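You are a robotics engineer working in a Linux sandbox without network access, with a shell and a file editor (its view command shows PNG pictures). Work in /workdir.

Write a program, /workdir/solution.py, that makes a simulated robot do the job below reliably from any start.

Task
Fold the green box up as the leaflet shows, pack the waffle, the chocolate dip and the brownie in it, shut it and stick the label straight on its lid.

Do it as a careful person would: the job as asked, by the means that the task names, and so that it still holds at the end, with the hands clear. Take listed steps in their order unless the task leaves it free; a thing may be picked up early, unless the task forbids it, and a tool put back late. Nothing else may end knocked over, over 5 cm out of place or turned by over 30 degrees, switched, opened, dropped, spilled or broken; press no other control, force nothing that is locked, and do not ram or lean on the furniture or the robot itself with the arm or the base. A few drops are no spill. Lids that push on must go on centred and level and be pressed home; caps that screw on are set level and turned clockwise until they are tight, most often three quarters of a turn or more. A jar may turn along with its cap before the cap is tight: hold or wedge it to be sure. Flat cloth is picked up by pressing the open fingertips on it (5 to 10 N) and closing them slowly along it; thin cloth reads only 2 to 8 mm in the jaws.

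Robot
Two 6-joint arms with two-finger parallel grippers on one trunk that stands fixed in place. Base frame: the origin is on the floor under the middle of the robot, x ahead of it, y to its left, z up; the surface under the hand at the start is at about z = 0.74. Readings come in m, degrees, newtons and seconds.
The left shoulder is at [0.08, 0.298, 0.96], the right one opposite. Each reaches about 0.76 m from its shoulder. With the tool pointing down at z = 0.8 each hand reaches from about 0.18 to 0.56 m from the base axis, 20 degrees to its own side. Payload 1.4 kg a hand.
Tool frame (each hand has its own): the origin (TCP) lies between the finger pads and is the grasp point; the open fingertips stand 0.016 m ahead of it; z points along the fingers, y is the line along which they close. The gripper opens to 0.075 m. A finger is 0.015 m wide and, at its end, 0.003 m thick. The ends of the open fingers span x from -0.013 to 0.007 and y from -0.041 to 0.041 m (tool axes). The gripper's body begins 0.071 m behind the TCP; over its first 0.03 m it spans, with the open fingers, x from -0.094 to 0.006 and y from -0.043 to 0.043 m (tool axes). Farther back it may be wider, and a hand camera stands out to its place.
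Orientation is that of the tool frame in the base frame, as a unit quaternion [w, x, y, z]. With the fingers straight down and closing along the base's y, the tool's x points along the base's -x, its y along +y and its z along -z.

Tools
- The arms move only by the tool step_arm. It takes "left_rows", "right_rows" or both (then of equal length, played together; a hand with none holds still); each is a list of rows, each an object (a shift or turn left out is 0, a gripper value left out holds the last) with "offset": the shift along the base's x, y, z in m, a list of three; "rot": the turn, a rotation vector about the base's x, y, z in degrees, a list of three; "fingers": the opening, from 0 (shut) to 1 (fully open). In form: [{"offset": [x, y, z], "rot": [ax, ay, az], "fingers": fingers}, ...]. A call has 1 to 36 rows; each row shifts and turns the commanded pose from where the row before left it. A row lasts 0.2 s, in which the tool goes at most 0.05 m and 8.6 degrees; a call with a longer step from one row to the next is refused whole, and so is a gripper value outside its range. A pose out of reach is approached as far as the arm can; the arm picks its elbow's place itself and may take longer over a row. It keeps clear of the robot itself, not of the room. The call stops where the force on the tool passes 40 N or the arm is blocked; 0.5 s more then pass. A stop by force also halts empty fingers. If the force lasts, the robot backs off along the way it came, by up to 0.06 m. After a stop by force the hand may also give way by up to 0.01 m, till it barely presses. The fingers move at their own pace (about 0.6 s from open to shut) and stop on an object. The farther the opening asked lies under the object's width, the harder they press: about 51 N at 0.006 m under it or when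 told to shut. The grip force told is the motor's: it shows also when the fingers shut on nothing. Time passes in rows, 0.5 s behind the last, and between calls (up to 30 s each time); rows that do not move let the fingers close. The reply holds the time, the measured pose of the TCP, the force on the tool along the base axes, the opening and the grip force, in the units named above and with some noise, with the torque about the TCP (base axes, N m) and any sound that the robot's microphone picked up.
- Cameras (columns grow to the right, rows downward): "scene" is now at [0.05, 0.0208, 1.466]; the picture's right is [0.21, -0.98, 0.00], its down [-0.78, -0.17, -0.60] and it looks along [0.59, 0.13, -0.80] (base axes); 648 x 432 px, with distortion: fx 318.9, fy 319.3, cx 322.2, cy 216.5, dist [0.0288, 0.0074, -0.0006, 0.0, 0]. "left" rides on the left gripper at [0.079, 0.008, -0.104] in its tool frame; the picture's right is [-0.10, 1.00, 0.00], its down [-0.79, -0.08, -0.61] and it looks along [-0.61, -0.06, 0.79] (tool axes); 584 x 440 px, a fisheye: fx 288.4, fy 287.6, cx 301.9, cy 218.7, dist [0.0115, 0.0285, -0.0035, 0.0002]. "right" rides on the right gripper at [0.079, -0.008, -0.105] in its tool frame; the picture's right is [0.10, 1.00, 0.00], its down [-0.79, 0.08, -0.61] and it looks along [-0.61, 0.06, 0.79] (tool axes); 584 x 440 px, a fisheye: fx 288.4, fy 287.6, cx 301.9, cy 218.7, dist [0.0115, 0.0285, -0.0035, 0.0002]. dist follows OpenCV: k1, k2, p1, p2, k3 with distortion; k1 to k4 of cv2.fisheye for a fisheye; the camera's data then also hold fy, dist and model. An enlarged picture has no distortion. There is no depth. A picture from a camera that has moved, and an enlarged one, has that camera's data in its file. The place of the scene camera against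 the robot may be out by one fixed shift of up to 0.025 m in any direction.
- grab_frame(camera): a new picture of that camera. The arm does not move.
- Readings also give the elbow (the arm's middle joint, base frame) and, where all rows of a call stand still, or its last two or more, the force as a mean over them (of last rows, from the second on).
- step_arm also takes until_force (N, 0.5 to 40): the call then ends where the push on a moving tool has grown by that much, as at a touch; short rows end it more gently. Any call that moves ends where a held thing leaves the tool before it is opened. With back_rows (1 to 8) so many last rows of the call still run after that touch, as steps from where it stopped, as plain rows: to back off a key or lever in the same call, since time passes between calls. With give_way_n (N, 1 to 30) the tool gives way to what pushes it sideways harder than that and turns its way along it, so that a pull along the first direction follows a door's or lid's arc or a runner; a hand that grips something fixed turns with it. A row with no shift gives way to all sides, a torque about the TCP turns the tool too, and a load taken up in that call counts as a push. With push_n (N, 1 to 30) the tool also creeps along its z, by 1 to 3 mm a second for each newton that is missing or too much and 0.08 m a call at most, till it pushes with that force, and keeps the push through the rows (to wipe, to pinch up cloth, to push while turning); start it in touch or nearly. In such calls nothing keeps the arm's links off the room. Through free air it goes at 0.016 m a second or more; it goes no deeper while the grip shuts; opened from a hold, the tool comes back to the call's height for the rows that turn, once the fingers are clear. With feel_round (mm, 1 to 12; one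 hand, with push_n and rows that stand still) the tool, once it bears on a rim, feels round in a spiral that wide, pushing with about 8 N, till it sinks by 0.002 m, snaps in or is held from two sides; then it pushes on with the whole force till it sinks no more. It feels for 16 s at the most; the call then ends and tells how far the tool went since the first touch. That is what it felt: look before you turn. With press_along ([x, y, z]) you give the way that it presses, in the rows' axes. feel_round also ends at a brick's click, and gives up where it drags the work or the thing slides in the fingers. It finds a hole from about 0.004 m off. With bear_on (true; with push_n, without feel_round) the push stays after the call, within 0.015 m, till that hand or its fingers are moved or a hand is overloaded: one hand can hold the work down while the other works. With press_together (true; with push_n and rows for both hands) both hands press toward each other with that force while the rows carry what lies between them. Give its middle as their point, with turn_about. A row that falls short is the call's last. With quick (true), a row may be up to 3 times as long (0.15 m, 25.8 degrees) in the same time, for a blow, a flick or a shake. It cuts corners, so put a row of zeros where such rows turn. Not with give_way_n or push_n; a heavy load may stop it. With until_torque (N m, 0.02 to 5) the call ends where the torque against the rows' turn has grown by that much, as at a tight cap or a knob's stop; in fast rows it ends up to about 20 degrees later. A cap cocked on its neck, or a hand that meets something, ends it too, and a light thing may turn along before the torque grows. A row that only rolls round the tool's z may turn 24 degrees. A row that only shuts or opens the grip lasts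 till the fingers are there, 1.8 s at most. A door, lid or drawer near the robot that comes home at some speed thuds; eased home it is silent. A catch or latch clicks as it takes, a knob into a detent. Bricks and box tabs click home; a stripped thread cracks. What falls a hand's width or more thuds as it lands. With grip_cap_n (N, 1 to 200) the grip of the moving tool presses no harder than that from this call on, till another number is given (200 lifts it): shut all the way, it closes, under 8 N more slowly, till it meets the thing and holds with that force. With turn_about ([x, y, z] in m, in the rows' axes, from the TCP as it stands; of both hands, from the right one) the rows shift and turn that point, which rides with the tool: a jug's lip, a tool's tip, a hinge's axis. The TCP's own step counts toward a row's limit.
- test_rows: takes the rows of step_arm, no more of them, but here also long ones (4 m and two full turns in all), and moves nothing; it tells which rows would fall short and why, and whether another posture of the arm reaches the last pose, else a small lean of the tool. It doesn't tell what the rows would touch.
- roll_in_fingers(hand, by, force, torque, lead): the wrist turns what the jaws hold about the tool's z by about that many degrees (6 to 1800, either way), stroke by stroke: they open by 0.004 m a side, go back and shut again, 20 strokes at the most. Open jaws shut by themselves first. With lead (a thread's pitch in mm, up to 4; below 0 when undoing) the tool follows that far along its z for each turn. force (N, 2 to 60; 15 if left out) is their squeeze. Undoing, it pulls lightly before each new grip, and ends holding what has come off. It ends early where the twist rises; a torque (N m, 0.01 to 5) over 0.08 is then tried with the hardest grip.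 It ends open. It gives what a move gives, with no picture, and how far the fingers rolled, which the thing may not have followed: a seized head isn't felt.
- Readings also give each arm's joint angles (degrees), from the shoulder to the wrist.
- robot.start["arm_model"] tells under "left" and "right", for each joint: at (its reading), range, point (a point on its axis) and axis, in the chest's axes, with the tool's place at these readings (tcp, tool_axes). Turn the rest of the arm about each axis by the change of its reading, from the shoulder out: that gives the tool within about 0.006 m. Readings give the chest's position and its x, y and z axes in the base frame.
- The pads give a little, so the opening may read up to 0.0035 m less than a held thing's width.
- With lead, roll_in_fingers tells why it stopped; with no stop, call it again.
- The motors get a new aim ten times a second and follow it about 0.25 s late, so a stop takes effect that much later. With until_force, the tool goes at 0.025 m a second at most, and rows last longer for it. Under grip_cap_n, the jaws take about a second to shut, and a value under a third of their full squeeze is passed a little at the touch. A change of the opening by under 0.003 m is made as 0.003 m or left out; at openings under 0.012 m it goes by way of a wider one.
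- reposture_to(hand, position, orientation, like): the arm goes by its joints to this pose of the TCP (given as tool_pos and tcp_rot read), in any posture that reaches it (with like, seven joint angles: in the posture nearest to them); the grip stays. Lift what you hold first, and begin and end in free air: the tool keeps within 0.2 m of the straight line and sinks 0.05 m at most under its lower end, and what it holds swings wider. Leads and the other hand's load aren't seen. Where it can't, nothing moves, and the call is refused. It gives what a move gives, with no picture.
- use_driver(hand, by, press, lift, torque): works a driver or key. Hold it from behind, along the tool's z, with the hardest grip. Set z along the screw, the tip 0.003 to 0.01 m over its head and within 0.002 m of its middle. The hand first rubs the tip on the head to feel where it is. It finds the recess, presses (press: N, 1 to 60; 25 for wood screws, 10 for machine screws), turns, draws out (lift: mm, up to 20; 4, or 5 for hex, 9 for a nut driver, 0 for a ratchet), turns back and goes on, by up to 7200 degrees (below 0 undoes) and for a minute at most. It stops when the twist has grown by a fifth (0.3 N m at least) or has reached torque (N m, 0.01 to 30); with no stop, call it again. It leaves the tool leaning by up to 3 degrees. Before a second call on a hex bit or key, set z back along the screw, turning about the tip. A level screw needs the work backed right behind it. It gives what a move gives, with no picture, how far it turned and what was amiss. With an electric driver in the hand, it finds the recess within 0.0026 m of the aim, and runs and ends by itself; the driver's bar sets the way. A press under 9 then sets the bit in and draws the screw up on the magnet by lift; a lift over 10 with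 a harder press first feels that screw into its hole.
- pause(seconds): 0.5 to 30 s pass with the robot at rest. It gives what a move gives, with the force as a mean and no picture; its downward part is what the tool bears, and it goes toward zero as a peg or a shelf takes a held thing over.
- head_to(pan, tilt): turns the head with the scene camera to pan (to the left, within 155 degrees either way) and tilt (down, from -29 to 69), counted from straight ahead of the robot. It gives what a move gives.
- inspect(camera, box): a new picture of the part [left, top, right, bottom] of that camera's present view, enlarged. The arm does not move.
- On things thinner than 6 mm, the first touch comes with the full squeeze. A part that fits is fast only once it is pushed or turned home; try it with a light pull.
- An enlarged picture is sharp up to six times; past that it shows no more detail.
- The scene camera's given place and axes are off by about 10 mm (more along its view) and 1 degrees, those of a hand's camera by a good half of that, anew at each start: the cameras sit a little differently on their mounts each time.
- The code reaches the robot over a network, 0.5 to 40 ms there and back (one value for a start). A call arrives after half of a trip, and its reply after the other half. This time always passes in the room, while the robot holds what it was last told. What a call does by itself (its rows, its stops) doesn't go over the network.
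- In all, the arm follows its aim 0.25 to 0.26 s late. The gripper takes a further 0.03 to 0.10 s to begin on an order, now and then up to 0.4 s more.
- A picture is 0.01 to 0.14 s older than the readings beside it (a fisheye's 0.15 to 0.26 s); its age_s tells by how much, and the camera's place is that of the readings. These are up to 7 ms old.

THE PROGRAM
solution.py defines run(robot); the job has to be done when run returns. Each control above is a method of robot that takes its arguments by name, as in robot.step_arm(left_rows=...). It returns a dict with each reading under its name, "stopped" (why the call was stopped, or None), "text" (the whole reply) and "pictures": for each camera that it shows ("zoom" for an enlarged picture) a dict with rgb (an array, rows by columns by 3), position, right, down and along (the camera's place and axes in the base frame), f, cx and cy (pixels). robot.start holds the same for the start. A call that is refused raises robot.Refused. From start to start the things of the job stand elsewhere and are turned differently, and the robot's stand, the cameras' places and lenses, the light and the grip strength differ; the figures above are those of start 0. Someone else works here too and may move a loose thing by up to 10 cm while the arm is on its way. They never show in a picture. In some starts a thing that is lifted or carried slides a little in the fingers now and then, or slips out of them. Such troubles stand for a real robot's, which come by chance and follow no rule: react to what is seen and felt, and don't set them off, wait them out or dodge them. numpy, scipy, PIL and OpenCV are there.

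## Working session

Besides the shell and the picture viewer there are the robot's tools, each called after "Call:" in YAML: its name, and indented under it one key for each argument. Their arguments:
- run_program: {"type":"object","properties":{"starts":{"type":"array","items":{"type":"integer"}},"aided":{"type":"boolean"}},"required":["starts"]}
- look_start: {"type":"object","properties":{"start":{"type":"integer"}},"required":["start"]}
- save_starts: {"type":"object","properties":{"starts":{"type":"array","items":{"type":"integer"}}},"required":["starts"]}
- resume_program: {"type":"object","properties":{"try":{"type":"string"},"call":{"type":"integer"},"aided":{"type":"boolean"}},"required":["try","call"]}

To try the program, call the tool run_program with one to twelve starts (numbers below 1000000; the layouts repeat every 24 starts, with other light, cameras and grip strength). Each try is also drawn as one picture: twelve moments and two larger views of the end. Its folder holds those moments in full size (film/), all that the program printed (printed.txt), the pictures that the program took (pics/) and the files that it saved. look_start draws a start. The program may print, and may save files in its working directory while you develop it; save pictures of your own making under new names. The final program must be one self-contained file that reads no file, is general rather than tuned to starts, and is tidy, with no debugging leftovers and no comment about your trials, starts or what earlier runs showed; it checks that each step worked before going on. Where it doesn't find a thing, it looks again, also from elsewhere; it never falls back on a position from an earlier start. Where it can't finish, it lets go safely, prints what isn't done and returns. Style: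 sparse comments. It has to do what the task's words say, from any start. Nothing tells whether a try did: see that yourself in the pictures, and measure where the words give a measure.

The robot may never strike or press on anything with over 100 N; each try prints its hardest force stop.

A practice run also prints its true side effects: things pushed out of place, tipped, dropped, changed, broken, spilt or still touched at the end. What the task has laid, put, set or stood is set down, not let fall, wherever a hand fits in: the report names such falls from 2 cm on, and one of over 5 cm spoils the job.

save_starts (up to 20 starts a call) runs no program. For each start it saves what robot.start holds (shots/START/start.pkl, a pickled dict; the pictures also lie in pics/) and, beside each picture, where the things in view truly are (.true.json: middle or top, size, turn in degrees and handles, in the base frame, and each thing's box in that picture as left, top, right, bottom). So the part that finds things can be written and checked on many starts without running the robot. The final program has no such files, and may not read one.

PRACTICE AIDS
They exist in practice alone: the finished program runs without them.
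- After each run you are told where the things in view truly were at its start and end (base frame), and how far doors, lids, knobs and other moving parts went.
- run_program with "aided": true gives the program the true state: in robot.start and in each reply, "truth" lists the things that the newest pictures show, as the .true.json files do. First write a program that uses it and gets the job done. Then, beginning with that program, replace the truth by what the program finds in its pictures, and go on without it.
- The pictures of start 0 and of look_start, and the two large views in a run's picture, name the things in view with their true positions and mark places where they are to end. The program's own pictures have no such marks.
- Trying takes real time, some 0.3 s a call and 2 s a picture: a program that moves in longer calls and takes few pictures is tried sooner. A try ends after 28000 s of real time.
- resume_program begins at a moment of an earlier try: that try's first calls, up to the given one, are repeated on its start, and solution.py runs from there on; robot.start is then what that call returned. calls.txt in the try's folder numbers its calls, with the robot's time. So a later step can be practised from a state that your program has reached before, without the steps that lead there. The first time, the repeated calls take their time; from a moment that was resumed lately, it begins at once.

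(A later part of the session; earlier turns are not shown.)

```bash
cd /workdir && cat src/60_fold.py
```

```text
# ---------------------------------------------------------------- folding

class Folder(Arranger):
    """Moves that fold the box. Places are in mm in the box frame; s is -1 on the left and 1 on the right."""

    def at(self, tip, along, camera=(0, -1, 0), finger=None, width=OPEN):
        """Tool pose; with `finger` (a direction), the tip of the finger on that side goes to `tip`."""
        T = tool(mm(*tip), along, camera)
        if finger is not None:
            T = T @ pose([0, -width / 2 * np.sign(T[:3, 1] @ finger), 0])
        return self.B @ T

    def on_panel(self, name, angles, tip, along, camera):
        return panel_poses(self.B, angles)[name] @ tool(mm(*tip), along, camera)

    def spot(self, name, point, **angles):
        """A point of a panel, in the box frame, with some creases at other angles than they are now."""
        return apply(panel_poses(np.eye(4), {**self.angles, **angles})[name], mm(*point)) * 1000

    def turning(self, T, point, axis, torque):
        """The force at the fingertips that puts this torque on a crease."""
        axis = self.force(*axis)
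        lever = apply(T, TIP) - apply(self.B, mm(*point))
        lever -= axis * (lever @ axis)
        return torque * np.cross(axis, lever) / (lever @ lever)

    def hold(self, arm, spot=None, along=None):
        """Keeps a fingertip pressed on the box's floor, anew if the box has moved under it."""
        if spot is None:
            spot, along = ((30, 20, 0), (-0.55, 0, -1)) if arm is self.right else ((-16, 14, 0), (0.4, 0.6, -1))

        def press(arm):
            T = self.at(spot, along)
            self.approach(arm, raised(T, 0.012), 0.0, tolerance=0.003)
            self.go({arm: T}, step=0.004)
            self.bear({arm: [0, 0, -17]})
            self.bear({arm: [0, 0, -17 + np.clip(arm.force[2] - 24, 0, 4)]}, 1)

        for _ in range(4):
            if arm.load[2] < -12 and np.linalg.norm((apply(inv(self.B) @ arm.T, TIP) - mm(*spot))[:2]) < 0.012:
                return
            if arm.load.any():
                self.let_go(arm, 0.03)
            self.put_back()
            self.trying(press, arm)
            self.look()
        raise Trouble("the box can't be held down")

    def put_back(self):
        """Slides the half-folded box back to its place: by its front wall, or with two fingertips while that is low."""
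        for _ in range(3):
            d, a = gap(self.B, self.place)
            if d < 0.018 and a < 9:
                return
            self.park()
            if self.angles["front"] > 60:
                self.trying(self.tow, self.right)
            else:
                self.trying(self.drag, self.drag_paths([self.place]))
            self.park()
            self.look()

    def tow(self, arm):
        self.approach(arm, self.on_panel("front", self.angles, (arm.side * 35, -104, -0.8), (-arm.side * 0.2, 1, 0), (arm.side, 0, 0)), 0.5)
        self.grip(arm, 0.0, grip_cap_n=35)
        self.turn_box(arm, self.place)
        self.release(arm, 0.03)

    def turn_box(self, arm, goal):
        """Slides the box to `goal` by the wall that this hand holds."""
        held = inv(self.B) @ arm.T
        self.play({arm: [arm.T] * 2}, loads={arm: [0, 0, -3]})
        self.go({arm: [B @ held for B in line(self.B, goal, 0.012, 5)]}, tolerance=0.003)
        self.B = arm.T @ inv(held)

    def let_go(self, arm, up=0.11):
        self.bear({arm: np.zeros(3)}, 3)
        self.go({arm: raised(arm.goal, up)})

    def edge_stroke(self, arm, crease, v, edge, stages):
        """Catches a side flap's edge with one pad and takes it through stages of (places, inward force).

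        Places are counted outward and up from the crease. At first only friction lifts the edge."""
        s, holder, (x, z) = arm.side, self.other(arm), edge
        hold, harder = holder.load.copy(), min(self.attempt, 2)

        def pad(x, z):
            return arm.eased(self.at((s * (crease + x), v, z), (-s * tan(np.interp(x, [110, 135], [7, 1])), 0, -1),
                                     finger=(s, 0, 0)), self.B[:3, 0])

        def push(points, newtons, step, down=0):
            inward = self.force(-s * newtons, 0, 0)
            self.go({arm: [pad(*p) for p in points]}, step=step,
                    loads={arm: inward - [0, 0, down], holder: hold - 0.45 * inward})

        if z < 16:
            down = 3.5 + 0.7 * harder
            self.approach(arm, pad(x + 10, 5), 1.0, tolerance=0.005)
            if arm.lag[2] < -0.008:
                raise Stopped("a finger has landed on something")
            push([(x + 9, -2), (x + 6, -3)], 0, 0.003, down)
            push([(x + 2, -3), (x - 2, -3)], 7, 0.003, down)
            push([(x - 3, -3), (x - 4, -3)], 9.5 + harder, 0.003, down - 0.5)
            push([(x - 2, max(7, z)), polar(15, np.hypot(x, z) - 2)], 7 + harder, 0.003)
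        else:
            self.approach(arm, pad(x + 14, max(3, z - 22)), 1.0, tolerance=0.005)
            push([(x - 4, max(3, z - 22))], 3, 0.004)
        for points, newtons in stages:
            points = [p for p in points if p[0] < x - 3]
            if points:
                push(points, newtons if z < 16 else min(newtons, 3), 0.006 if newtons else 0.009)
        return pad

    def crease_back_ear(self, arm):
        pad = self.edge_stroke(arm, 100, 84, polar(self.angles["bear" + "LR"[arm.side > 0]], 56.3), (
            ([polar(a, 52) for a in (20, 28, 36)], 6), ([(34, 31), (26, 31)], 3.5), ([polar(a, 40) for a in (62, 75)], 0.5),
            ([polar(a, 42) for a in range(85, 176, 10)], 0)))
        self.bear({arm: [0, 0, -6]}, 7)
        self.trace("flat", arm)
        self.go({arm: [pad(*polar(a, r)) for a, r in ((160, 44), (130, 46), (100, 50), (80, 60), (80, 90))]},
                step=0.015, loads={arm: np.zeros(3)})

    def lift_front_ear(self, arm):
        pad = self.edge_stroke(arm, 100, -90, polar(self.angles["fear" + "LR"[arm.side > 0]], 56.3), (
            ([polar(a, 52) for a in (20, 24, 28)], 2.8), ([polar(a, 45) for a in (34, 47)], 0), ([polar(47, 45)], 0)))
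        self.go({arm: [pad(62, 25), pad(66, 60)]}, step=0.012)

    def lift_front_wall(self, arm):
        """Takes the raised ear as a handle, bends the front wall up by it and lays the ear flat again."""
        s, name = arm.side, "fear" + "LR"[arm.side > 0]

        def leaning(wall, lean):
            return self.on_panel(name, {"front": wall, name: 55}, (s * 126, -92, -0.8), (-s, tan(lean), 0), (0, -1, 0))

        lean = max((12, 15, 18, 21), key=lambda lean: min(arm.comfort(leaning(wall, lean))[1] for wall in (0, 56)))
        T = leaning(0, lean)
        lower = apply(inv(self.B), apply(T, TIP) - 0.015 * T[:3, 1] * np.sign(T[2, 1])) * 1000

        def under(x, z):
            return shifted(T, self.force(s * (100 + x) - lower[0], 0, z - lower[2]) / 1000)

        self.approach(arm, under(68, 5), 0.4, tolerance=0.003)
        self.go({arm: [under(50, 5), under(40, 8), T]}, step=0.006)
        self.grip(arm, 0.0)
        self.go({arm: [leaning(a, lean) for a in (10, 20, 30, 40, 50, 56, 45, 35, 25)]}, turn=4)
        self.grip(arm, 0.4)
        self.go({arm: arm.goal @ pose([0, 0, -0.045])})

    def flatten_front_ear(self, arm):
        s, name = arm.side, "fear" + "LR"[arm.side > 0]
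        wall = self.angles["front"] - 4

        def tip(w):
            p = apply(panel_poses(np.eye(4), {"front": wall, name: w})[name], mm(s * 146, -100, 1)) * 1000
            return self.at(p, (-s * 0.25, 0, -1))

        self.approach(arm, tip(45), 0.0, tolerance=None)
        self.go({arm: [tip(w) for w in (30, 15, 0, -8, -8, 15, 45)]}, step=0.005)

    def overbend_front_wall(self, arm):
        s = arm.side

        def tip(x, z, lean):
            return self.at((s * 42, -61.6 - x, z), (-s * 0.2, tan(lean), -1), (s, 0, 0))

        def arc(angles, radius, lean, torque):
            path = [tip(*polar(a, radius), lean) for a in angles]
            self.go({arm: path}, step=0.008, loads={arm: self.turning(path[-1], (0, -61.6, 0), (-1, 0, 0), torque)})

        first = self.angles["front"]
        x, z = polar(first, 67.7)
        self.approach(arm, tip(x + 18, max(6, z - 22), 19), 0.0, tolerance=0.004)
        self.go({arm: tip(x - 3, max(6, z - 22), 24)}, step=0.006)
        for angles in ((20, 35), (50, 65), (80, 95), (110, 125)):
            if angles[0] > first - 5:
                arc(angles, 54, 24, 0.3 if angles[0] > 1.6 * first else 0.08)
        arc((135, 145), 56, 15, 0.4)
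        for torque in (0.9, 1.15, 1.35, 1.5):
            arc((163,), 56, 15, torque)
            if np.linalg.norm(arm.force) > 30:
                break
        self.bear({arm: arm.load}, 12)
        self.trace("flat", arm)
        self.go({arm: [tip(*polar(a, 54), 15) for a in (155, 140)]}, step=0.01, loads={arm: np.zeros(3)})
        self.go({arm: [tip(*polar(a, 54), 15) for a in (120, 100, 85)] + [tip(25, 60, 10), tip(25, 100, 10)]}, step=0.015)

    def crease_front_ear(self, arm):
        """Sweeps the upright ear round with a fingertip, low down so that the wall isn't pushed over."""
        s, wall = arm.side, min(self.angles["front"], 86) - 4

        def tip(w, up=0, off=4):
            (c, n), roll = polar(w, 1), np.interp(w, [10, 90], [70, 50])
            front, out = np.interp(w, [0, 40, 100, 150], [0.6, 0.45, 0, -0.3]), np.interp(w, [0, 60, 120, 170], [0, 0.25, 0.3, 0.2])
            ahead, inward = polar(roll, 1)
            z = 11 + up + max(0, 35 * n * np.cos(np.radians(wall)))
            return self.at((s * (100 + 35 * c + off * n), -61.6 + 35 * n - off * c, z), (-s * out, front, -1),
                           (-s * inward, -ahead, -front * ahead - out * inward))

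        first = self.angles["fear" + "LR"[s > 0]] - 8
        self.approach(arm, tip(first, off=15), 0.0, tolerance=0.004)
        for last, newtons in ((30, 1), (90, 1.3), (150, 2.2), (180, 2.5)):
            if last > first:
                c, n = polar(last, newtons)
                self.go({arm: [tip(w) for w in np.linspace(first, last, int(last - first) // 10 + 2)]}, step=0.01,
                        loads={arm: self.force(-s * n, c, 0)})
                first = last
        self.trace("flat", arm)
        self.go({arm: [tip(w, up) for w, up in ((160, 0), (140, 15), (115, 35), (95, 55), (80, 85))]}, step=0.015,
                loads={arm: np.zeros(3)})

    def side_edge(self, side):
        u, _, z = self.spot("inner" + "LR"[side > 0], (side * 242.5, 0, 0))
        return side * u - 103.3, z

    def lift_side(self, arm):
        pad = self.edge_stroke(arm, 103.3, 0, self.side_edge(arm.side), (
            ([(126, 41), (116, 46)], 4), ([(100, 52), (86, 59)], 2), ([polar(45, 102), polar(55, 104)], 0.5),
            ([polar(a, r) for a, r in ((65, 108), (75, 112), (87, 116), (99, 118))], 0)))
        self.bear({arm: np.zeros(3)})
        self.trace("up", arm)
        self.go({arm: [pad(*polar(a, r)) for a, r in ((70, 120), (55, 126), (42, 140), (40, 165), (50, 190))]}, step=0.02)

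    def raise_back_wall(self, arm):
        """Pinches the back ear's corner and carries it round: the hand turns with it at first, then the ear pivots between the pads."""
        s, name, holder = arm.side, "bear" + "LR"[arm.side > 0], self.other(arm)
        first, ear = self.angles["back"], self.angles[name]

        def pinch(wall, lean):
            """The ear is turned in a little on the way, so that the fingers pass the front ear."""
            square, turned = (panel_poses(self.B, {"back": wall, name: w})[name] for w in (90, np.interp(wall, [45, 80], [min(ear, 95), 110])))
            T = tool(apply(square, mm(s * 144, 104, -0.8)), self.force(0, tan(lean), -1), self.force(0, -1, 0))
            return turned @ inv(square) @ T @ pose(mm(-1, 0, 8))

        lean = next((lean for lean in range(4, 30, 2) if arm.comfort(pinch(first, lean))[0][2] > np.radians(49)), 30)
        self.approach(arm, raised(pinch(first, lean), 0.03), 0.6, tolerance=0.002)
        self.go({arm: pinch(first, lean)}, step=0.005, tolerance=0.002)
        if np.linalg.norm(arm.lag) > 0.008:
            raise Stopped("the jaws have missed the back ear")
        self.grip(arm, 0.0, grip_cap_n=22)
        hold = min(22.5, -holder.load[2] + 6)
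        self.bear({holder: [0, 0, -hold]}, 4)
        rigid, torque, last = first + 40 - lean, 0.65, first
        for wall in [first + 8, rigid] + [wall for wall in (34, 46, 60, 75, 88) if wall > rigid + 7] + [96]:
            path = [pinch(w, np.interp(w, [first, rigid], [lean, 39.5])) for w in np.linspace(last, wall, 4)[1:]]
            pull = self.turning(path[-1], (0, 61.6, 0), (1, 0, 0), torque if wall > rigid else 0.3)
            load = pull + 10 * (wall > rigid) * unit(np.cross(self.force(1, 0, 0), pull))
            self.go({arm: path}, step=0.005, loads={arm: load, holder: [*(-0.5 * load[:2]), -hold if wall < 70 else -15]})
            self.trace("wall %d %.2f" % (wall, torque), arm)
            torque, last = np.clip(torque + 8 * (wall > rigid) * arm.lag @ unit(pull), 0.45, 1.1), wall
        self.grip(arm, 0.0, grip_cap_n=30)
        self.play({arm: [arm.T] * 3}, loads={arm: [0, 0, -13], holder: np.zeros(3)})

    def trim_back_wall(self, arm):
        """Leaves the held back wall just short of upright: any farther in, the lid's wing would catch the side flap."""
        for _ in range(6):
            by = 88 - self.angles["back"] - max(0, self.angles["lid"] + 1)
            if -2 < by < 2.5 or by > 35:
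                break
            T = hinge(apply(self.B, mm(0, 61.6, 0)), self.B[:3, 0], np.radians(by + (by > 0))) @ arm.T
            if by > 0:
                T = hinge(T[:3, 3], self.B[:3, 0], min(0, np.radians(45) - np.arccos(-T[2, 2]))) @ T
                self.go({arm: [T] * 3}, step=0.003, loads={arm: self.force(0, -min(4.5, 0.5 + 0.35 * by), -14 - min(4, 0.5 * by))})
                self.play({arm: [arm.T] * 3}, loads={arm: [0, 0, -14]})
            else:
                self.go({arm: [T] * 3}, step=0.003, loads={arm: arm.load + self.turning(T, (0, 61.6, 0), (1, 0, 0), max(0.03 * by, -0.12))})
            self.look("back")
        self.grip(arm, 0.0, grip_cap_n=40)
        square = hinge(apply(self.B, mm(arm.side * 100, 61.6, 0)), (0, 0, arm.side), np.radians(8))
        self.go({arm: square @ arm.goal}, turn=3)

    def right_front_wall(self, arm):
        """Pushes the front wall nearly upright, from outside or inside; any farther in, it would catch the side flaps."""
        way = np.sign(88 - self.angles["front"])

        def tip(wall):
            return self.at((arm.side * 62, -62.4 - 5.5 * way - 47 * tan(90 - wall), 47), (-arm.side * 0.2, tan(11 + 14 * way), -1), (arm.side, 0, 0))

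        clear = shifted(tip(self.angles["front"]), self.force(0, -0.016 * way, 0))
        self.approach(arm, clear, 0.0, tolerance=0.003)
        self.go({arm: tip(86.5 + 1.5 * way * self.attempt)}, step=0.004, tolerance=0.001)
        self.trace("righted", arm)
        self.go({arm: [clear, raised(clear, 0.05)]}, step=0.012)

    def roll_side(self, arm):
        """One fingertip pushes the side up and over; the other keeps the outer wall upright while the flap goes in."""
        s, c, holder = arm.side, "LR"[arm.side > 0], self.other(arm)
        hold, self.clicks = holder.load * [0, 0, 1], 0

        def tip(a, z, lean, width):
            return self.at((s * a, 18, z), (-s * tan(lean), tan(36), -1), finger=(-s, 0, 0), width=width / 1000)

        def about(centre, radius, angle, lean, width):
            return (*np.add(centre, polar(angle, radius)), lean, width)

        first, (a, z) = self.angles["outer" + c], self.side_edge(s)
        if first + self.angles["top" + c] + self.angles["inner" + c] < 105:
            now = (a + 103.3 + 15, z - 20, 15, 14) if first < 62 else about((108, 0), 112, 75, 27, 54)
            stages = [([about((108, 0), 112, w, np.interp(w, [45, 80], [15, 30]), np.interp(w, [45, 90], [14, 62]))
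                        for w in np.linspace(min(first + 8, 80), 90, 6)], 1.5, 0),
                      ([about((104, 68), 43, w, lean, 62) for w, lean in ((105, 34), (120, 40), (135, 45))], 3, 2)]
        else:
            x, z = polar(first, 68)
            now = (103.3 + max(a + 12, x - 30), max(z - 20, 12) + 49.5, 45, 70)
            stages = [([about(np.add((103.3, 0), polar(w, 52)), 70, 135, 45, 70) for w in np.linspace(first - 5, 84, 5)], 5, 0)]
        # Pressed near its root, the flap bends at the upper crease, which lets the tabs drop later.
        stages += [([(70, 87, 45, 48)], 8, 3), ([(76, 73, 38, 36)], 7, 8), ([(74, 63, 28, 34), (69, 50, 16, 37)], 6, 7),
                   ([(60, 34, 5, 45), (57, 24, -2, 49), (64, 16, -10, 50)], 3, 3)]
        self.approach(arm, tip(*now), now[3] / 1000 / OPEN, clear=0.16, tolerance=None)
        for points, inward, down in stages:
            rows, now = ramp([now] + points, (7, 7, 3, 4)), points[-1]
            self.play({arm: [tip(*row) for row in rows]}, [row[3] / 1000 / OPEN for row in rows],
                      {arm: self.force(-s * inward, 0, -down), holder: hold + self.force(0.5 * s * inward, 0, 0)}, grip_cap_n=200)
            self.trace("roll", arm)
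            if arm.lag[2] < -0.022 or np.linalg.norm(arm.lag) > 0.025:
                raise Stopped("the side doesn't roll in")
        self.bear({arm: [0, 0, -2], holder: hold}, 2)
        self.grip(arm, 0.0, grip_cap_n=35)
        self.trace("shut", arm)
        if not 0.006 < arm.width < 0.026:
            raise Stopped("the side wall is not between the jaws")
        self.grip(arm, 0.0, grip_cap_n=10)
        self.go({arm: tip(75, 22, 0, 50)}, step=0.004, turn=3, loads={arm: np.zeros(3)})
        self.bear({arm: [0, 0, -13]})
        self.trace("down %s" % self.clicks, arm)
        self.press_ridge(arm)

    def press_ridge(self, arm):
        """Leans the jaws along the double wall till the palm presses its ridge and the tabs go home."""
        def astride(z):
            return self.at((arm.side * 100, 30, z), (0, tan(45), -1))

        self.grip(arm, 0.0, grip_cap_n=5)
        self.go({arm: astride(17)}, step=0.006, turn=3, loads={arm: np.zeros(3)})
        self.trace("leaned %s" % self.clicks, arm)
        arm.contact = PALM
        for newtons in (12, 19, 25, 30):
            self.go({arm: [astride(10)] * 3}, step=0.003, loads={arm: [0, 0, -newtons]})
            self.trace("palm %s" % self.clicks, arm)
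            if arm.force[2] > 30:
                break
        self.play({arm: [arm.T] * 3}, loads={arm: [0, 0, -12]})
        self.grip(arm, 0.0, grip_cap_n=30)
```

```bash
cd /workdir && cat src/20_arm.py
```

```text
# ---------------------------------------------------------------- arms

class Trouble(Exception):
    pass


class Stopped(Trouble):
    pass


FRICTION = np.radians([0.15, 1.1, 0.85, 0.6, 0.65, 0.55])
PLAY = np.radians([-0.12, -0.06, 0.02, -0.05, -0.14, -0.2])
SAG = np.radians([0.0, 0.04, 0.05, 0.5, 0.1, 0.04])
SOFTNESS = 1 / np.array([80.0, 80.0, 80.0, 10.5, 10.5, 10.5])
OPEN = 0.075
TIP = np.array([0.0, 0.0, 0.016])
PALM = np.array([0.0, 0.0, -0.071])
HAND = np.array([(x, y * s, z) for s in (-1, 1) for x, y, z in (
    (0, 40, 16), (7, 58, -60), (-94, 43, -71), (-94, 43, -101), (94, 22, -92), (94, 22, -120))]) / 1000
FINGER = np.array([(x, y, 16 - b) for b in range(0, 88, 4) for x in np.linspace(7, -8 - b, 6) for y in (0, 3 + b / 4)]) / 1000
# Balls that stand for the hand: place in the tool frame, then the radius kept from the trunk and from the other arm.
BALLS = np.array([(0, 0, 0, -58, 17), (3, 38, 12, -54, 5), (3, -38, 12, -54, 5), (-45, 0, -86, 1, 15),
                  (-85, 35, -86, -31, 16), (-85, -35, -86, -31, 16), (0, 35, -86, -33, 8), (0, -35, -86, -33, 8),
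                  (79, 0, -104, -39, 14), (-44, 0, -140, -35, 31), (40, 0, -120, -53, 10),
                  (0, 0, 0, -25, 34), (0, 0, 0, -19, 46), (0, 0, 0, -5, 51)]) / 1000


# Balls that enclose the hand: place in the tool frame and radius.
HULL = np.array([(x, y, -90, 23) for x in (-74, -44, -14) for y in (-24, 24)]
                + [(-44, 0, -128, 36), (-44, 0, -165, 36), (79, 0, -106, 23), (40, 0, -120, 14)]
                + [(x, y * s, z, r) for s in (-1, 1) for x, y, z, r in ((0, 30, 6, 12), (-8, 30, -22, 15), (-14, 30, -50, 18), (-46, 30, -56, 16))]) / 1000


def beyond(a, b):
    return np.hypot(np.maximum(a, 0), np.maximum(b, 0)) + np.minimum(np.maximum(a, b), 0)


class Arm:
    """One arm: what it was told, where its motors are, and where the tool then truly is."""

    def __init__(self, start, hand):
        self.hand = hand
        self.side = -1 if hand == "left" else 1
        self.chain = Chain(start, hand)
        self.told = read_pose(start, hand)
        self.q = read_joints(start, hand)
        self.aim = self.q.copy()
        self.way = np.zeros(6)
        self.trim = np.zeros(6)
        self.load = np.zeros(3)
        self.contact = TIP
        self.cargo = np.zeros((0, 3))
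        self.strain = np.zeros(6)
        self.offsets = np.zeros(6)
        self.base = np.eye(4)
        self.mount = inv(self.told) @ View(start["pictures"][hand]).T
        self.goal = self.true_pose(self.q)
        self.read(start)

    def read(self, reply):
        self.q = self.chain.ik(read_pose(reply, self.hand), read_joints(reply, self.hand))[0]
        self.force = np.array(reply[self.hand + "_wrist_force"], float)
        self.width = reply[self.hand + "_grip_width"]

    def gravity(self, q):
        T, P, A = self.chain.frames(q)
        links = [((P[1] + P[2]) / 2, 1.5), ((P[2] + P[3]) / 2, 1.0), ((P[3] + P[4]) / 2, 0.45),
                 ((P[4] + P[5]) / 2, 0.4), (apply(T, [-0.04, 0, -0.09]), 0.75)]
        places = np.array([p for p, _ in links])
        weights = 9.81 * np.array([m for _, m in links])
        torque = np.zeros(6)
        for i in range(1, 6):
            lever = weights[i - 1:] @ (places[i - 1:] - P[i])
            torque[i] = A[i, 1] * lever[0] - A[i, 0] * lever[1]
        return torque

    def flex(self, q, way):
        return SAG * (self.gravity(q) - self.strain) + PLAY * way

    def true_pose(self, q):
        return self.base @ self.chain.fk(q + self.offsets + self.flex(q, self.way))

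    @property
    def T(self):
        return self.true_pose(self.q)

    @property
    def lag(self):
        return apply(self.goal, TIP) - apply(self.T, TIP)

    def solve(self, T, q):
        """Motor angles that put the tool at T, and by how much they miss it."""
        goal = inv(self.base) @ T
        for _ in range(2):
            shift = self.offsets + SAG * self.gravity(q)
            q, miss = self.chain.ik(goal, q + shift, (-0.06, -0.06))
            q = q - shift
        over = np.maximum(self.chain.low + 0.02 - q, q - self.chain.high + 0.02).max()
        return np.clip(q, self.chain.low, self.chain.high), max(miss, 0.15 * over)

    def command(self):
        q = self.aim + (FRICTION - PLAY) * self.way + self.trim + (SOFTNESS + SAG) * self.strain
        return self.chain.fk(np.clip(q, self.chain.low, self.chain.high))

    def step_to(self, T, load, ease=2.0):
        """The command that brings the tool to T and has it push there with the force `load`."""
        q, miss = self.solve(T, self.aim)
        if miss > 0.001:
            q = self.nearest(T, self.aim, 0.35)
            d, a = gap(self.true_pose(q), T)
            if d > 0.012 or a > 20:
                raise Trouble("a place is out of the %s arm's reach" % self.hand)
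        strain = self.chain.jacobian(q)[1].T @ np.r_[load, np.cross(T[:3, :3] @ self.contact, load)]
        change = q - self.aim + 0.5 * SOFTNESS * (strain - self.strain)
        self.way = np.clip(self.way + np.clip(change / np.radians(0.1), -ease, ease), -1, 1)
        self.trim *= np.exp(-np.abs(q - self.aim) / np.radians(8))
        self.aim, self.goal, self.load, self.strain = q, T, load, strain
        return self.command()

    def correct(self):
        """Shift the command so that joints stuck short of their aim get there."""
        error = self.aim - PLAY * self.way + SAG * self.strain - self.q
        off = np.abs(error) > np.radians([0.08, 0.08, 0.08, 0.2, 0.2, 0.4])
        turning = off & (error * self.way < 0.5 * np.abs(error))
        self.trim = np.clip(self.trim + np.where(off, error, 0) * np.where(turning, 0.0, 1.0), -0.03, 0.03)
        self.trim = np.where(turning, 0.5 * self.trim - 0.15 * FRICTION * np.sign(error), self.trim)
        self.way = np.where(off, np.sign(error), self.way)
        return self.command()

    def eased(self, T, axis, elbow=50):
        """T, leaned about this axis through the fingertips as far as it takes to keep the elbow bent."""
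        tip, start = apply(T, TIP), np.r_[self.aim[0], 0.9, 1.3, 0.7, self.aim[4:]]
        for lean in range(0, 40, 2):
            leaned = hinge(tip, axis, np.radians(lean)) @ T
            q, miss = self.solve(leaned, start)
            if miss < 0.001 and q[2] > np.radians(elbow):
                break
        return leaned

    def nearest(self, T, q, shy=1.0):
        """Motor angles well inside their ranges that bring the tool to T's place, turned as nearly like it as can be."""
        margin = shy * np.radians([[3, 3, 22, 4, 4, 3], [3, 3, 4, 4, 4, 3]])
        shift = self.offsets + SAG * self.gravity(q)
        return self.chain.ik(inv(self.base) @ T, q + shift, margin, 0.03)[0] - shift

    def route(self, stops):
        """Joint angles along straight lines through free air, bent where the joints can't follow them."""
        path, A = [self.aim], self.goal
        for B in stops:
            last, turns = self.nearest(B, self.posture(B)), path[-1:]
            for T in line(A, B, 0.04, 7.0):
                turns.append(self.nearest(T, turns[-1]))
            if np.abs(turns[-1] - last).max() > 0.2 or np.abs(np.diff(turns, axis=0)).max() > 0.35:
                turns = np.linspace(path[-1], last, int(np.abs(last - path[-1]).max() / 0.1) + 2)
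            path += list(turns[1:])
            A = self.true_pose(path[-1])
        return path[1:]

    def posture(self, T):
        """A first guess at the joints for T."""
        x, y, _ = T[:3, 3] - 0.15 * T[:3, 2] - self.chain.points[0]
        turn = np.arctan2(y, x)
        out, across = rz(np.degrees(turn))[:, :2].T @ T[:3, 2]
        q = np.r_[self.side * turn, 0.7, 1.5, 0.9 - np.arctan2(out, -T[2, 2]), np.arccos(self.side * across), 0]
        R = self.chain.fk(q)[:3, :3].T @ T[:3, :3]
        q[5] = self.side * np.arctan2(R[1, 0], R[0, 0])
        return self.chain.ik(T, np.clip(q, self.chain.low, self.chain.high))[0]

    def balls(self, q):
        T, P, _ = self.chain.frames(q)
        return np.r_[apply(T, BALLS[:-3, :3]), P[3:5], [(3 * P[3] + P[2]) / 4]]

    def hull(self, q):
        """Centres and radii of balls that enclose the hand and the forearm."""
        T, P, A = self.chain.frames(q)
        arm = [P[4] - self.side * d * A[4] for d in (0, 0.025, 0.05)] + [P[3] + k * (P[2] - P[3]) for k in (0, 0.2, 0.4)]
        return np.r_[apply(T, HULL[:, :3]), arm, apply(T, self.cargo)], np.r_[HULL[:, 3], [0.036] * 3, [0.046] * 3, [0.012] * len(self.cargo)]

    def room(self, q, obstacles):
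        centres, radii = self.hull(q)
        return obstacles.query(centres)[0] - radii

    def comfort(self, T, q=None):
        """Joints for T, and the least room (degrees or mm) to the joints' ends, the trunk and the table."""
        q, miss = self.solve(T, self.posture(T) if q is None else q)
        if miss > 0.001:
            return q, -10 - 1000 * miss
        x, y, z = self.balls(q).T
        trunk = np.minimum(beyond(x - 0.224, z - 0.911), beyond(np.hypot(x - 0.065, np.abs(y) - 0.3) - 0.118, z - 1.064))
        joints = np.degrees(np.minimum(q - self.chain.low, self.chain.high - q)) - [0, 0, 25, 0, 12, 0]
        return q, min(joints.min(), 1000 * (trunk - BALLS[:, 3]).min() - 10, 1000 * (z[-3:].min() - TABLE) - 45,
                      1000 * (apply(T, HAND[np.abs(HAND[:, 2]) > 0.05])[:, 2].min() - TABLE) - 3)

    def restart(self, reply):
        """After a stop the robot aims at where the arm is."""
        self.told, self.aim = read_pose(reply, self.hand), self.q.copy()
        self.way, self.trim, self.strain, self.load = np.zeros(6), np.zeros(6), np.zeros(6), np.zeros(3)
        self.goal = self.T

    def reaches(self, poses, q=None):
        q = self.aim if q is None else q
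        for T in poses:
            q, miss = self.solve(T, q)
            if miss > 0.001:
                return None
        return q


def line(A, B, step=0.03, turn=6.0):
    d, a = gap(A, B)
    n = int(max(1, np.ceil(d / step), np.ceil(a / turn)))
    return [blend(A, B, (i + 1) / n) for i in range(n)]


def through(A, poses, step=0.03, turn=6.0):
    path = []
    for B in poses:
        path += line(A, B, step, turn)
        A = B
    return path


def ramp(points, steps):
    """These tuples of numbers joined up, with no change larger than `steps`; the first is left out."""
    return [p for a, b in zip(points, points[1:]) for p in np.linspace(a, b, int(np.abs(np.subtract(b, a) / steps).max()) + 2)[1:]]


def shifted(T, d):
    return pose(T[:3, 3] + d, T[:3, :3])


def raised(T, dz):
    return shifted(T, [0, 0, dz])


def lifted(T, clear):
    """T, raised till all of the hand is this high over the table."""
    return raised(T, max(0.0, TABLE + clear - apply(T, HAND)[:, 2].min()))


SHORTFALL = re.compile(r"(left|right) hand out of reach.*?\(row (\d+):.*?short by ([\d.]+) m and ([\d.]+) deg")


def as_row(A, B, fingers):
    row = {"offset": (B[:3, 3] - A[:3, 3]).tolist(), "rot": np.degrees(logm(B[:3, :3] @ A[:3, :3].T)).tolist()}
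    return row if fingers is None else {**row, "fingers": float(fingers)}


class Rig:
    """The robot: plays paths of true tool poses on either or both arms."""

    def __init__(self, robot):
        self.robot = robot
        self.left, self.right = self.arms = [Arm(robot.start, hand) for hand in HANDS]
        self.reply = robot.start
        self.clicks = 0

    def other(self, arm):
        return self.right if arm is self.left else self.left

    def apart(self, joints):
        """The room between the two arms, with these joints for either."""
        left, right = (arm.balls(joints.get(arm, arm.aim)) for arm in self.arms)
        return (np.linalg.norm(left[:, None] - right, axis=-1) - BALLS[:, 4, None] - BALLS[:, 4]).min()

    def take(self, reply):
        self.reply = reply
        self.clicks += sum(row.count("click") for row in reply["text"].splitlines() if row.startswith("heard"))
        for arm in self.arms:
            arm.read(reply)

    def send(self, commands, skips=8, **options):
        """commands: {arm: [(commanded pose, fingers), ...]}, all equally long. Rows that fall short are skipped."""
        tracks = {arm: [(arm.told, None)] for arm in commands}
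        for stage in zip(*commands.values()):
            gaps = [gap(track[-1][0], T) for track, (T, _) in zip(tracks.values(), stage)]
            n = int(max(max(1, np.ceil(d / 0.049), np.ceil(a / 8.4)) for d, a in gaps))
            for track, (T, fingers) in zip(tracks.values(), stage):
                track += [(blend(track[-1][0], T, (i + 1) / n), fingers) for i in range(n)]
        total = len(track) - 1
        count = min(total, 36)
        self.take(self.robot.step_arm(**{arm.hand + "_rows": [as_row(A, *b) for (A, _), b in zip(track, track[1:count + 1])]
                                         for arm, track in tracks.items()}, **options))
        if "left the tool" in (self.reply["stopped"] or "") and skips:
            row = min(int(re.search(r"row (\d+)", self.reply["stopped"] + " row 1")[1]), total)
            rest = {arm: tracks[arm][row:] if arm in tracks else [(arm.told, None)] * (total + 1 - row) for arm in self.arms}
            for arm in self.arms:
                arm.told = read_pose(self.reply, arm.hand)
            return self.send(rest, skips - 1, **options)
        if self.reply["stopped"]:
            why, holding = self.reply["stopped"], {arm: (arm.goal, 0.8 * arm.load) for arm in self.arms if arm not in commands}
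            for arm in self.arms:
                arm.restart(self.reply)
            for arm, (T, load) in holding.items():
                if load.any():
                    self.play({arm: [T] * 3}, loads={arm: load})
            raise Stopped(why)
        short = {hand: (int(row), 1000 * float(d) + float(a)) for hand, row, d, a in SHORTFALL.findall(self.reply["text"])}
        count = min([count] + [row for row, _ in short.values()])
        for arm, track in tracks.items():
            before, arm.told = track[count - 1][0], track[count][0]
            if arm.hand in short:
                arm.told = blend(arm.told, before, min(1.0, short[arm.hand][1] / (gap(before, arm.told) @ np.array([1000, 1]) + 0.01)))
        if short and not skips:
            for arm in commands:
                arm.restart(self.reply)
                arm.told = tracks[arm][count - 1][0]
            raise Stopped("the arms can't follow a path")
        if count < total:
            self.send({arm: track[count + 1:] for arm, track in tracks.items()}, skips - bool(short), **options)

    def play(self, paths, fingers=None, loads={}, ease=2.0, **options):
        """paths: {arm: [true poses]}, one pose a row; the shorter one waits at its end. Loads change evenly."""
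        n = max(len(p) for p in paths.values())
        commands, before = {}, [dict(vars(arm)) for arm in self.arms]
        for arm in {*paths, *loads}:
            path = list(paths.get(arm, [arm.goal]))
            path += path[-1:] * (n - len(path))
            f = fingers.get(arm) if isinstance(fingers, dict) else fingers if arm in paths else None
            forces = np.linspace(arm.load, np.asarray(loads.get(arm, arm.load), float), n + 1)[1:]
            try:
                steps = [arm.step_to(T, load, ease) for T, load in zip(path, forces)]
            except Trouble:
                for each, state in zip(self.arms, before):
                    vars(each).update(state)
                raise
            commands[arm] = list(zip(steps, f if np.ndim(f) else [f] * n))
        self.send(commands, **options)

    def bear(self, loads, rows=4):
        self.play({arm: [arm.goal] * rows for arm in loads}, loads=loads)

    def settle(self, arms, tolerance=0.001, tries=4):
        for _ in range(tries):
            late = [arm for arm in arms if gap(arm.T, arm.goal)[0] > tolerance]
            if not late:
                break
            self.send({arm: [(arm.correct(), None)] * 2 for arm in late})

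    def insist(self, arm, tolerance, newtons, tries=6):
        """Pushes harder, up to this force, till the fingertips are at their goal; False if they don't get there."""
        for _ in range(tries):
            if np.linalg.norm(arm.lag) < tolerance:
                break
            J = arm.chain.jacobian(arm.q)[1][:3]
            load = arm.load + 0.6 * np.linalg.solve(J * SOFTNESS @ J.T, arm.lag)
            self.bear({arm: load * min(1.0, newtons / np.linalg.norm(load))}, 2)
        return np.linalg.norm(arm.lag) < tolerance

    def go(self, goals, fingers=None, step=0.035, turn=6.5, tolerance=None, **options):
        """goals: {arm: pose or list of poses}, joined by straight lines."""
        paths = {arm: through(arm.goal, g if isinstance(g, list) else [g], step, turn) for arm, g in goals.items()}
        self.play(paths, fingers, **options)
        if tolerance:
            self.settle(list(goals), tolerance)

    def grip(self, arm, fingers, **options):
        for _ in range(3):
            before = arm.width
            self.send({arm: [(arm.told, fingers)] * 3}, **options)
            if abs(arm.width - before) < 0.002 or abs(arm.width - fingers * OPEN) < 0.004:
                break
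```

```bash
cd /workdir && cat src/56_food.py src/70_lid.py
```

```text
# ---------------------------------------------------------------- food

GENTLE = 4.0


def grasp(turn, lean, along=0):
    """The hand in a thing's frame: jaws across its width at turn 0, leaning toward the camera's side."""
    low = 3 + 7 * abs(np.sin(np.radians(lean)))
    return pose(R=rz(turn)) @ tool(mm(along + (9 - low) * tan(lean), 0, low), (tan(lean), 0, -1), (-1, 0, 0))


def span(name, G):
    return FOOD[name][int(abs(G[1, 1]) > 0.7)]


class Packer(Slider):
    def can_take(self, name, F, G):
        """Whether the left hand can go to this grasp, clear of the box and with its open fingers clear of the other food."""
        fingers = apply(F @ G, grid((-0.02, 0, 0.008), (-0.043, -0.035, 0.035, 0.043)) + TIP)
        if any(distance(P, FOOD[other], fingers).min() < 0.003 for other, P in self.food.items() if other != name):
            return False
        q, ease = self.left.comfort(F @ G)
        return ease > 2 and min(self.left.room(q, box).min() for box in (self.obstacles(), self.open_box)) > 0.004

    def packing(self, name, F):
        """A grasp for this food at F, and the hand's pose in the box frame that sets it down; None if there is none.

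        The hand has to lean toward the box's front, so that its wrist stays off the upright lid."""
        if name == "waffle":
            tilted = pose(mm(-10, 27, 0)) @ hinge(mm(0, -28, 0), (1, 0, 0), np.radians(18))
            choices = [(grasp(turn, lean), tilted @ grasp(0, lean)) for lean in (12, 20, 4) for turn in (0, 180)]
        elif name == "brownie":
            choices = [(grasp(turn, lean), pose(mm(-36, -16, 0), rz(90)) @ grasp(0, lean)) for lean in (17, 21) for turn in (90, 270)]
        else:
            tilted = pose(mm(44, -19, 0)) @ hinge(mm(-22, 0, 0), (0, -1, 0), np.radians(7)) @ pose(R=rz(90))
            ahead = np.degrees(np.arctan2(F[1, 3] - 0.3, F[0, 3] - 0.06)) - yaw_of(F)
            choices = [(grasp(ahead + turn, lean), tilted @ grasp(0, lean)) for lean in (17, 21) for turn in (0, -30, 30, -60, 60, -90, 90)]
        return next(((G, T) for G, T in choices if self.can_take(name, F, G)), None)

    def grasps(self, name):
        """Any grasps that serve to move this food on the table, the best first."""
        turns = range(0, 360, 20) if name == "chocolate dip" else (0, 180, 90, 270) if name == "brownie" else (0, 180)
        leans = (0, 14, -14, 28, -28, 38, -38, 46)
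        for along in (0, -20, 20, -40, 40) if name == "waffle" else (0,):
            yield from (G for lean in leans for turn in turns for G in [grasp(turn, lean, along)] if self.can_take(name, self.food[name], G))

    def free_places(self, name, taken):
        """Places on the table for this food that are clear of the points `taken`, the nearest first."""
        now, size = self.food[name], FOOD[name]
        others = [apply(F, patch(FOOD[other] + 0.02)) for other, F in self.food.items() if other != name]
        taken = np.concatenate([taken] + others)
        places = [pose([x, y, TABLE], rz(yaw_of(now) + turn)) for turn in range(-90, 91, 30)
                  for x in np.arange(self.table_front + 0.04, 0.6, 0.02) for y in np.arange(0.15, 0.56, 0.02)]
        for F in sorted(places, key=lambda F: gap(F, now) @ np.array([1, 0.001]) + 0.5 * abs(F[0, 3] - 0.42)):
            x, y, _ = apply(F, patch(size, 1)).T
            if x.min() > self.table_front + 0.015 and y.max() < self.table_left - 0.025 and distance(F, size, taken).min() > 0.012:
                yield F

    def take_up(self, name, G):
        """Looks again from just above, then grips gently; False if the food isn't in the jaws."""
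        arm = self.left
        self.approach(arm, raised(self.food[name] @ G, 0.04), 1.0, tolerance=None)
        if not self.look_closely(name) or not self.can_take(name, self.food[name], G):
            return False
        T = self.food[name] @ G
        self.go({arm: raised(T, 0.026)}, tolerance=0.002)
        self.go({arm: [raised(T, 0.004)]}, step=0.005, tolerance=0.0015)
        if arm.lag[2] < -0.005:
            return False
        self.go({arm: [raised(T, -0.005)] * 2}, step=0.003)
        T = raised(T, np.clip(0.003 - 0.005 - arm.lag[2], -0.002, 0.006))
        self.go({arm: T}, step=0.003, tolerance=0.0015)
        self.grip(arm, 0.0, grip_cap_n=GENTLE)
        self.trace("gripped " + name, arm)
        if -0.017 < arm.width - span(name, G) < 0.006:
            arm.cargo = apply(inv(G), patch(FOOD[name] - 0.016, 0.02) + mm(0, 0, 9))
            self.go({arm: raised(arm.goal, 0.03)}, step=0.01)
            return True
        self.grip(arm, 1.0)
        return False

    def carry(self, path, clear):
        """Carries the food over to the first of these poses of the hand, and slowly through the others."""
        arm, width = self.left, self.left.width
        self.play({arm: self.transit(arm, lifted(arm.goal, clear), lifted(path[0], clear))})
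        self.settle([arm], 0.002)
        for T in path:
            if arm.width < width - 0.008 or np.linalg.norm(arm.lag) > 0.015:
                raise Stopped("the food has slipped out or met something")
            self.go({arm: T}, step=0.012 if T is path[0] else 0.005, tolerance=0.002)

    def set_down(self, name, G, path, clear, opening):
        """Lets the food go at the end of this path; if it can't get there, where it was taken from."""
        arm = self.left
        try:
            self.carry(path, clear)
        except Trouble:
            if arm.width > span(name, G) - 0.02:
                T = self.food[name] @ G
                self.carry([raised(T, 0.02), T], clear)
            raise
        finally:
            arm.cargo = arm.cargo[:0]
        self.trace("set down", arm)
        self.grip(arm, min(1.0, (arm.width + opening) / OPEN))

    def move_aside(self, name, taken):
        """Moves food to a free place, if possible one from which it can be packed."""
        grasps = list(islice(self.grasps(name), 6))
        if not grasps:
            return self.pull_in(name, taken)
        places = ((F, G) for F in self.free_places(name, taken) for G in grasps if self.can_take(name, F, G))
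        first = next(places, None)
        if first is None:
            raise Trouble("there is no free place for the %s" % name)
        F, G = next((found for found in chain([first], islice(places, 400)) if self.packing(name, found[0])), first)
        if self.take_up(name, G):
            self.set_down(name, G, [raised(F @ G, 0.02), F @ G], 0.04, OPEN)
            self.food[name] = F
        self.go({self.left: raised(self.left.goal, 0.05)}, step=0.012)

    def pull_in(self, name, taken):
        """Draws food that is too far off for a grasp toward the robot, with a fingertip lightly on its top."""
        arm, size = self.left, FOOD[name]
        shoulder = np.r_[arm.chain.points[0, :2], TABLE + size[2]]

        def touch():
            spots = apply(self.food[name], patch(np.maximum(size - [0.045, 0.036, 0], 0.002), 1) + [0, 0, size[2]])
            spot = min(spots, key=lambda p: np.linalg.norm(p - shoulder))
            out = unit(spot - shoulder)
            poses = [tool(spot, out * tan(lean) - [0, 0, 1], -out) @ pose(mm(-6, 0, 0)) for lean in range(20, 55, 2)]
            return next((T for T in poses if arm.comfort(T)[1] > 2), poses[-1]), spot

        T, spot = touch()
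        way = np.array([0.5, max(spot[1], self.place[1, 3] + 0.27), spot[2]]) - spot
        lane = np.concatenate([apply(shifted(self.food[name], k * way), patch(size + 0.03)) for k in np.linspace(0, 1.2, 9)])
        for other, F in self.food.items():
            if other != name and distance(F, FOOD[other], lane).min() < 0 and next(self.grasps(other), None) is not None:
                return self.move_aside(other, np.r_[taken, lane])
        self.approach(arm, raised(T, 0.03), 0.0, clear=0.06, tolerance=None)
        if self.look_closely(name):
            T, _ = touch()
            self.go({arm: raised(T, 0.008)}, step=0.008, tolerance=0.002)
            self.go({arm: T}, step=0.003, loads={arm: [0, 0, -2]})
            self.trace("touch", arm)
            self.go({arm: shifted(T, 0.1 * way)}, step=0.006, loads={arm: 1.5 * unit(way) - [0, 0, 2]})
            self.go({arm: shifted(T, way)}, step=0.01)
            self.trace("pulled", arm)
        self.go({arm: raised(arm.T, 0.05)}, step=0.012, loads={arm: np.zeros(3)})

    def pack(self, name):
        """Lowers the food in front of its place, then pushes it back, which leaves room for the tuck flap."""
        arm = self.left
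        G, T = self.packing(name, self.food[name])
        if not self.take_up(name, G):
            return
        T = self.B @ T
        if name == "waffle":
            self.set_down(name, G, [shifted(T, self.force(0, v, z) / 1000) for v, z in ((-20, 80), (-5, 22), (0, 0))], 0.095, 0.008)
            self.play({arm: [shifted(T, self.force(0, -0.002, 0.004))] * 2})
            self.grip(arm, (FOOD[name][1] - 0.006) / OPEN)
            self.trace("pushed", arm)
            self.grip(arm, (FOOD[name][1] + 0.004) / OPEN)
        else:
            path = [shifted(T, self.force(0, v, z) / 1000) for v, z in ((-3, 75), (-11, 26), (-10, 4), (0, 1))]
            self.set_down(name, G, path, 0.095, span(name, G) + 0.008 - arm.width)
        self.packed.add(name)
        self.go({arm: [shifted(arm.goal, -0.02 * T[:3, 2]), raised(shifted(arm.goal, -0.04 * T[:3, 2]), 0.06)]}, step=0.012)
# ---------------------------------------------------------------- shutting the lid

CLASP = 0.034


class Shutter(Folder):
    def hold_side(self, arm):
        if arm.load.any():
            return
        T = self.at((arm.side * 99.5, -22, 45), (0, tan(42), -1))
        self.approach(arm, T, 0.42, clear=0.1)
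        self.grip(arm, 0.0, grip_cap_n=35)
        self.play({arm: [arm.T] * 4}, loads={arm: [0, 0, -16]})
        self.look()

    def swing_wing(self, arm):
        """Pinches a wing and turns it about its crease, which puts no load on the lid's hinge."""
        s, name = arm.side, "wing" + "LR"[arm.side > 0]

        def pinch(w):
            return self.on_panel(name, {**self.angles, name: w}, (s * 121, 196, -0.8), (-s * tan(55), -1, 0), (s, 0, 0))

        first = self.angles[name]
        self.approach(arm, pinch(first) @ pose(mm(0, 0, -50)), 0.45, clear=0.19, tolerance=None)
        self.go({arm: pinch(first)}, step=0.012, tolerance=0.002)
        self.grip(arm, 0.0, grip_cap_n=35)
        self.trace("pinched", arm)
        self.go({arm: [pinch(w) for w in np.linspace(first, 105, 8)[1:]]}, turn=5)
        self.trace("swung", arm)
        self.go({arm: [pinch(w) for w in (90, 75, 60)]})
        self.grip(arm, 0.45, grip_cap_n=200)
        self.go({arm: arm.goal @ pose(mm(0, 0, -55))})

    def squeeze_wing(self, arm):
        """One finger pushes the wing past square; the jaws then press it flat on the lid."""
        s, holder, width = arm.side, self.other(arm), 0.068
        hold = holder.load.copy()
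        lid = dict(self.angles)

        def jaws(u, ahead=-4):
            return self.on_panel("lid", lid, (s * u, 196, ahead), (-s * tan(55), -1, 0), (s, 0, 0))

        self.approach(arm, jaws(150), width / OPEN, clear=0.19, tolerance=0.002)
        for u, newtons in ((105, 1.5), (68, 2.5)):
            push = self.force(-s * newtons, 0, 0)
            self.go({arm: jaws(u)}, step=0.008, loads={arm: push, holder: hold - 0.5 * push})
        self.trace("past", arm)
        self.go({arm: jaws(66, 4)}, step=0.004, loads={arm: np.zeros(3), holder: hold})
        self.grip(arm, 0.012 / OPEN, grip_cap_n=200)
        self.trace("squeezed", arm)
        self.grip(arm, 1.0)
        self.go({arm: [jaws(66, 32), jaws(150, 32)]}, step=0.012)

    def swing_tuck(self, arm):
        def pinch(w):
            return self.on_panel("tuck", {**self.angles, "tuck": w}, (arm.side * 50, 286, -0.8), (-arm.side * tan(50), -1, 0), (arm.side, 0, 0))

        first = self.angles["tuck"]
        self.approach(arm, pinch(first) @ pose(mm(0, 0, -55)), 0.45, clear=0.2, tolerance=None)
        self.go({arm: pinch(first)}, step=0.012, tolerance=0.002)
        self.grip(arm, 0.0, grip_cap_n=35)
        self.trace("pinched", arm)
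        self.go({arm: [pinch(w) for w in np.linspace(first, 83, 8)[1:]]}, turn=5, loads={arm: self.force(0, 1, -2)})
        self.bear({arm: self.force(0, -0.5, -3)}, 2)
        self.trace("swung", arm)

    def astride(self, arm, lid, depth, roll, width, off=0):
        """Jaws across the lid's end, the rear fingertip on the lid; roll tips the hand back from the lid's plane."""
        s = arm.side
        hand = rx(-roll) @ np.array([[-s * tan(35), -1, 0], [s, 0, 0]]).T
        T = self.on_panel("lid", {**self.angles, "lid": lid}, (s * 20, 249.1 - depth, -CARD * 1000 - off), *hand.T)
        return T @ pose([0, width / 2 * np.sign(T[:3, 1] @ self.force(0, -1, -0.5)), 0])

    def clasp_lid(self, arm):
        """Takes the bent tuck flap over from the other hand, pushes it down and squeezes it toward the lid."""
        other, width = self.other(arm), 0.062
        lid = np.degrees((61.6 - 37 - 1000 * apply(inv(self.B) @ other.T, TIP)[1]) / 119.4) + 1.57 * (90 - self.angles["back"])
        lid = min(lid, self.angles["lid"] + 2)

        def clasp(depth, width, off):
            path = line(arm.goal, self.astride(arm, lid, depth, 0, width, off), 0.004)
            self.play({arm: path + path[-1:]}, width / OPEN)
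            self.insist(arm, 0.005, 16)
            self.trace("clasped %s" % np.round(self.B[:3, :3].T @ arm.load, 1), arm)
            return arm.lag[2] > -0.01

        self.approach(arm, self.astride(arm, lid, -15, 0, width, 16), width / OPEN, clear=0.25, tolerance=0.002)
        self.go({arm: self.astride(arm, lid, -2, 0, width, 16)}, step=0.004)
        self.bear({arm: [0, 0, -4], other: np.zeros(3)}, 3)
        self.grip(other, 0.22, grip_cap_n=200)
        self.go({other: [shifted(other.goal, self.force(other.side * u, v, z) / 1000) for u, v, z in ((20, -18, 0), (35, -35, 5), (80, -35, 30))]})
        self.trace("handed", arm)
        for _ in range(3):
            if clasp(9, width, 16) and clasp(19, 0.055, 9):
                break
            # The rear finger stands on the lid's edge.
            lid -= 4
            self.go({arm: [self.astride(arm, lid + k, -6, 0, width, 16) for k in (4, 0, 0)]}, step=0.005, loads={arm: [0, 0, -3]})
        if not (arm.lag[2] > -0.01 and clasp(22, 0.044, 2) and clasp(24, CLASP, 0)):
            raise Stopped("the jaws have not got over the tuck flap")

    def lower_lid(self, arm):
        """Swings the clasped lid down, then rolls the hand over the rear fingertip so that the flap opens inside the box."""
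        width = CLASP
        for lid, newtons in ((15, 6), (30, 4.5), (45, 2.5), (64, 1)):
            self.go({arm: self.astride(arm, lid, 24, 0, width)}, turn=4, loads={arm: [0, 0, -newtons]})
            self.trace("lid %d" % lid, arm)
            if np.linalg.norm(arm.lag) > 0.035:
                raise Stopped("the lid is caught")
        for lid, roll, wider, newtons in ((69, 20, 0.04, 3), (72, 42, 0.046, 4), (77, 70, 0.05, 5), (88, 88, 0.04, 7)):
            path = line(arm.goal, self.astride(arm, lid, 22, roll, wider), 0.005, 4)
            self.play({arm: path}, np.linspace(width, wider, len(path) + 1)[1:] / OPEN, {arm: [0, 0, -newtons]})
            width = wider
            self.trace("roll %d" % lid, arm)
        self.let_go(arm, 0.06)

    def press_lid(self, arm):
        def tip(lid):
            return self.at(self.spot("lid", (arm.side * 30, 228, -1.6), lid=lid, back=90), (-arm.side * 0.3, 0.15, -1))

        first = min(self.angles["lid"], 88)
        self.approach(arm, raised(tip(first), 0.008), 0.0, clear=0.16, tolerance=0.002)
        self.go({arm: [tip(lid) for lid in np.linspace(first, 91, 4)]}, step=0.005, loads={arm: [0, 0, -2]})
        self.bear({arm: [0, 0, -12]})
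        self.trace("pressed", arm)
        self.let_go(arm, 0.06)
```

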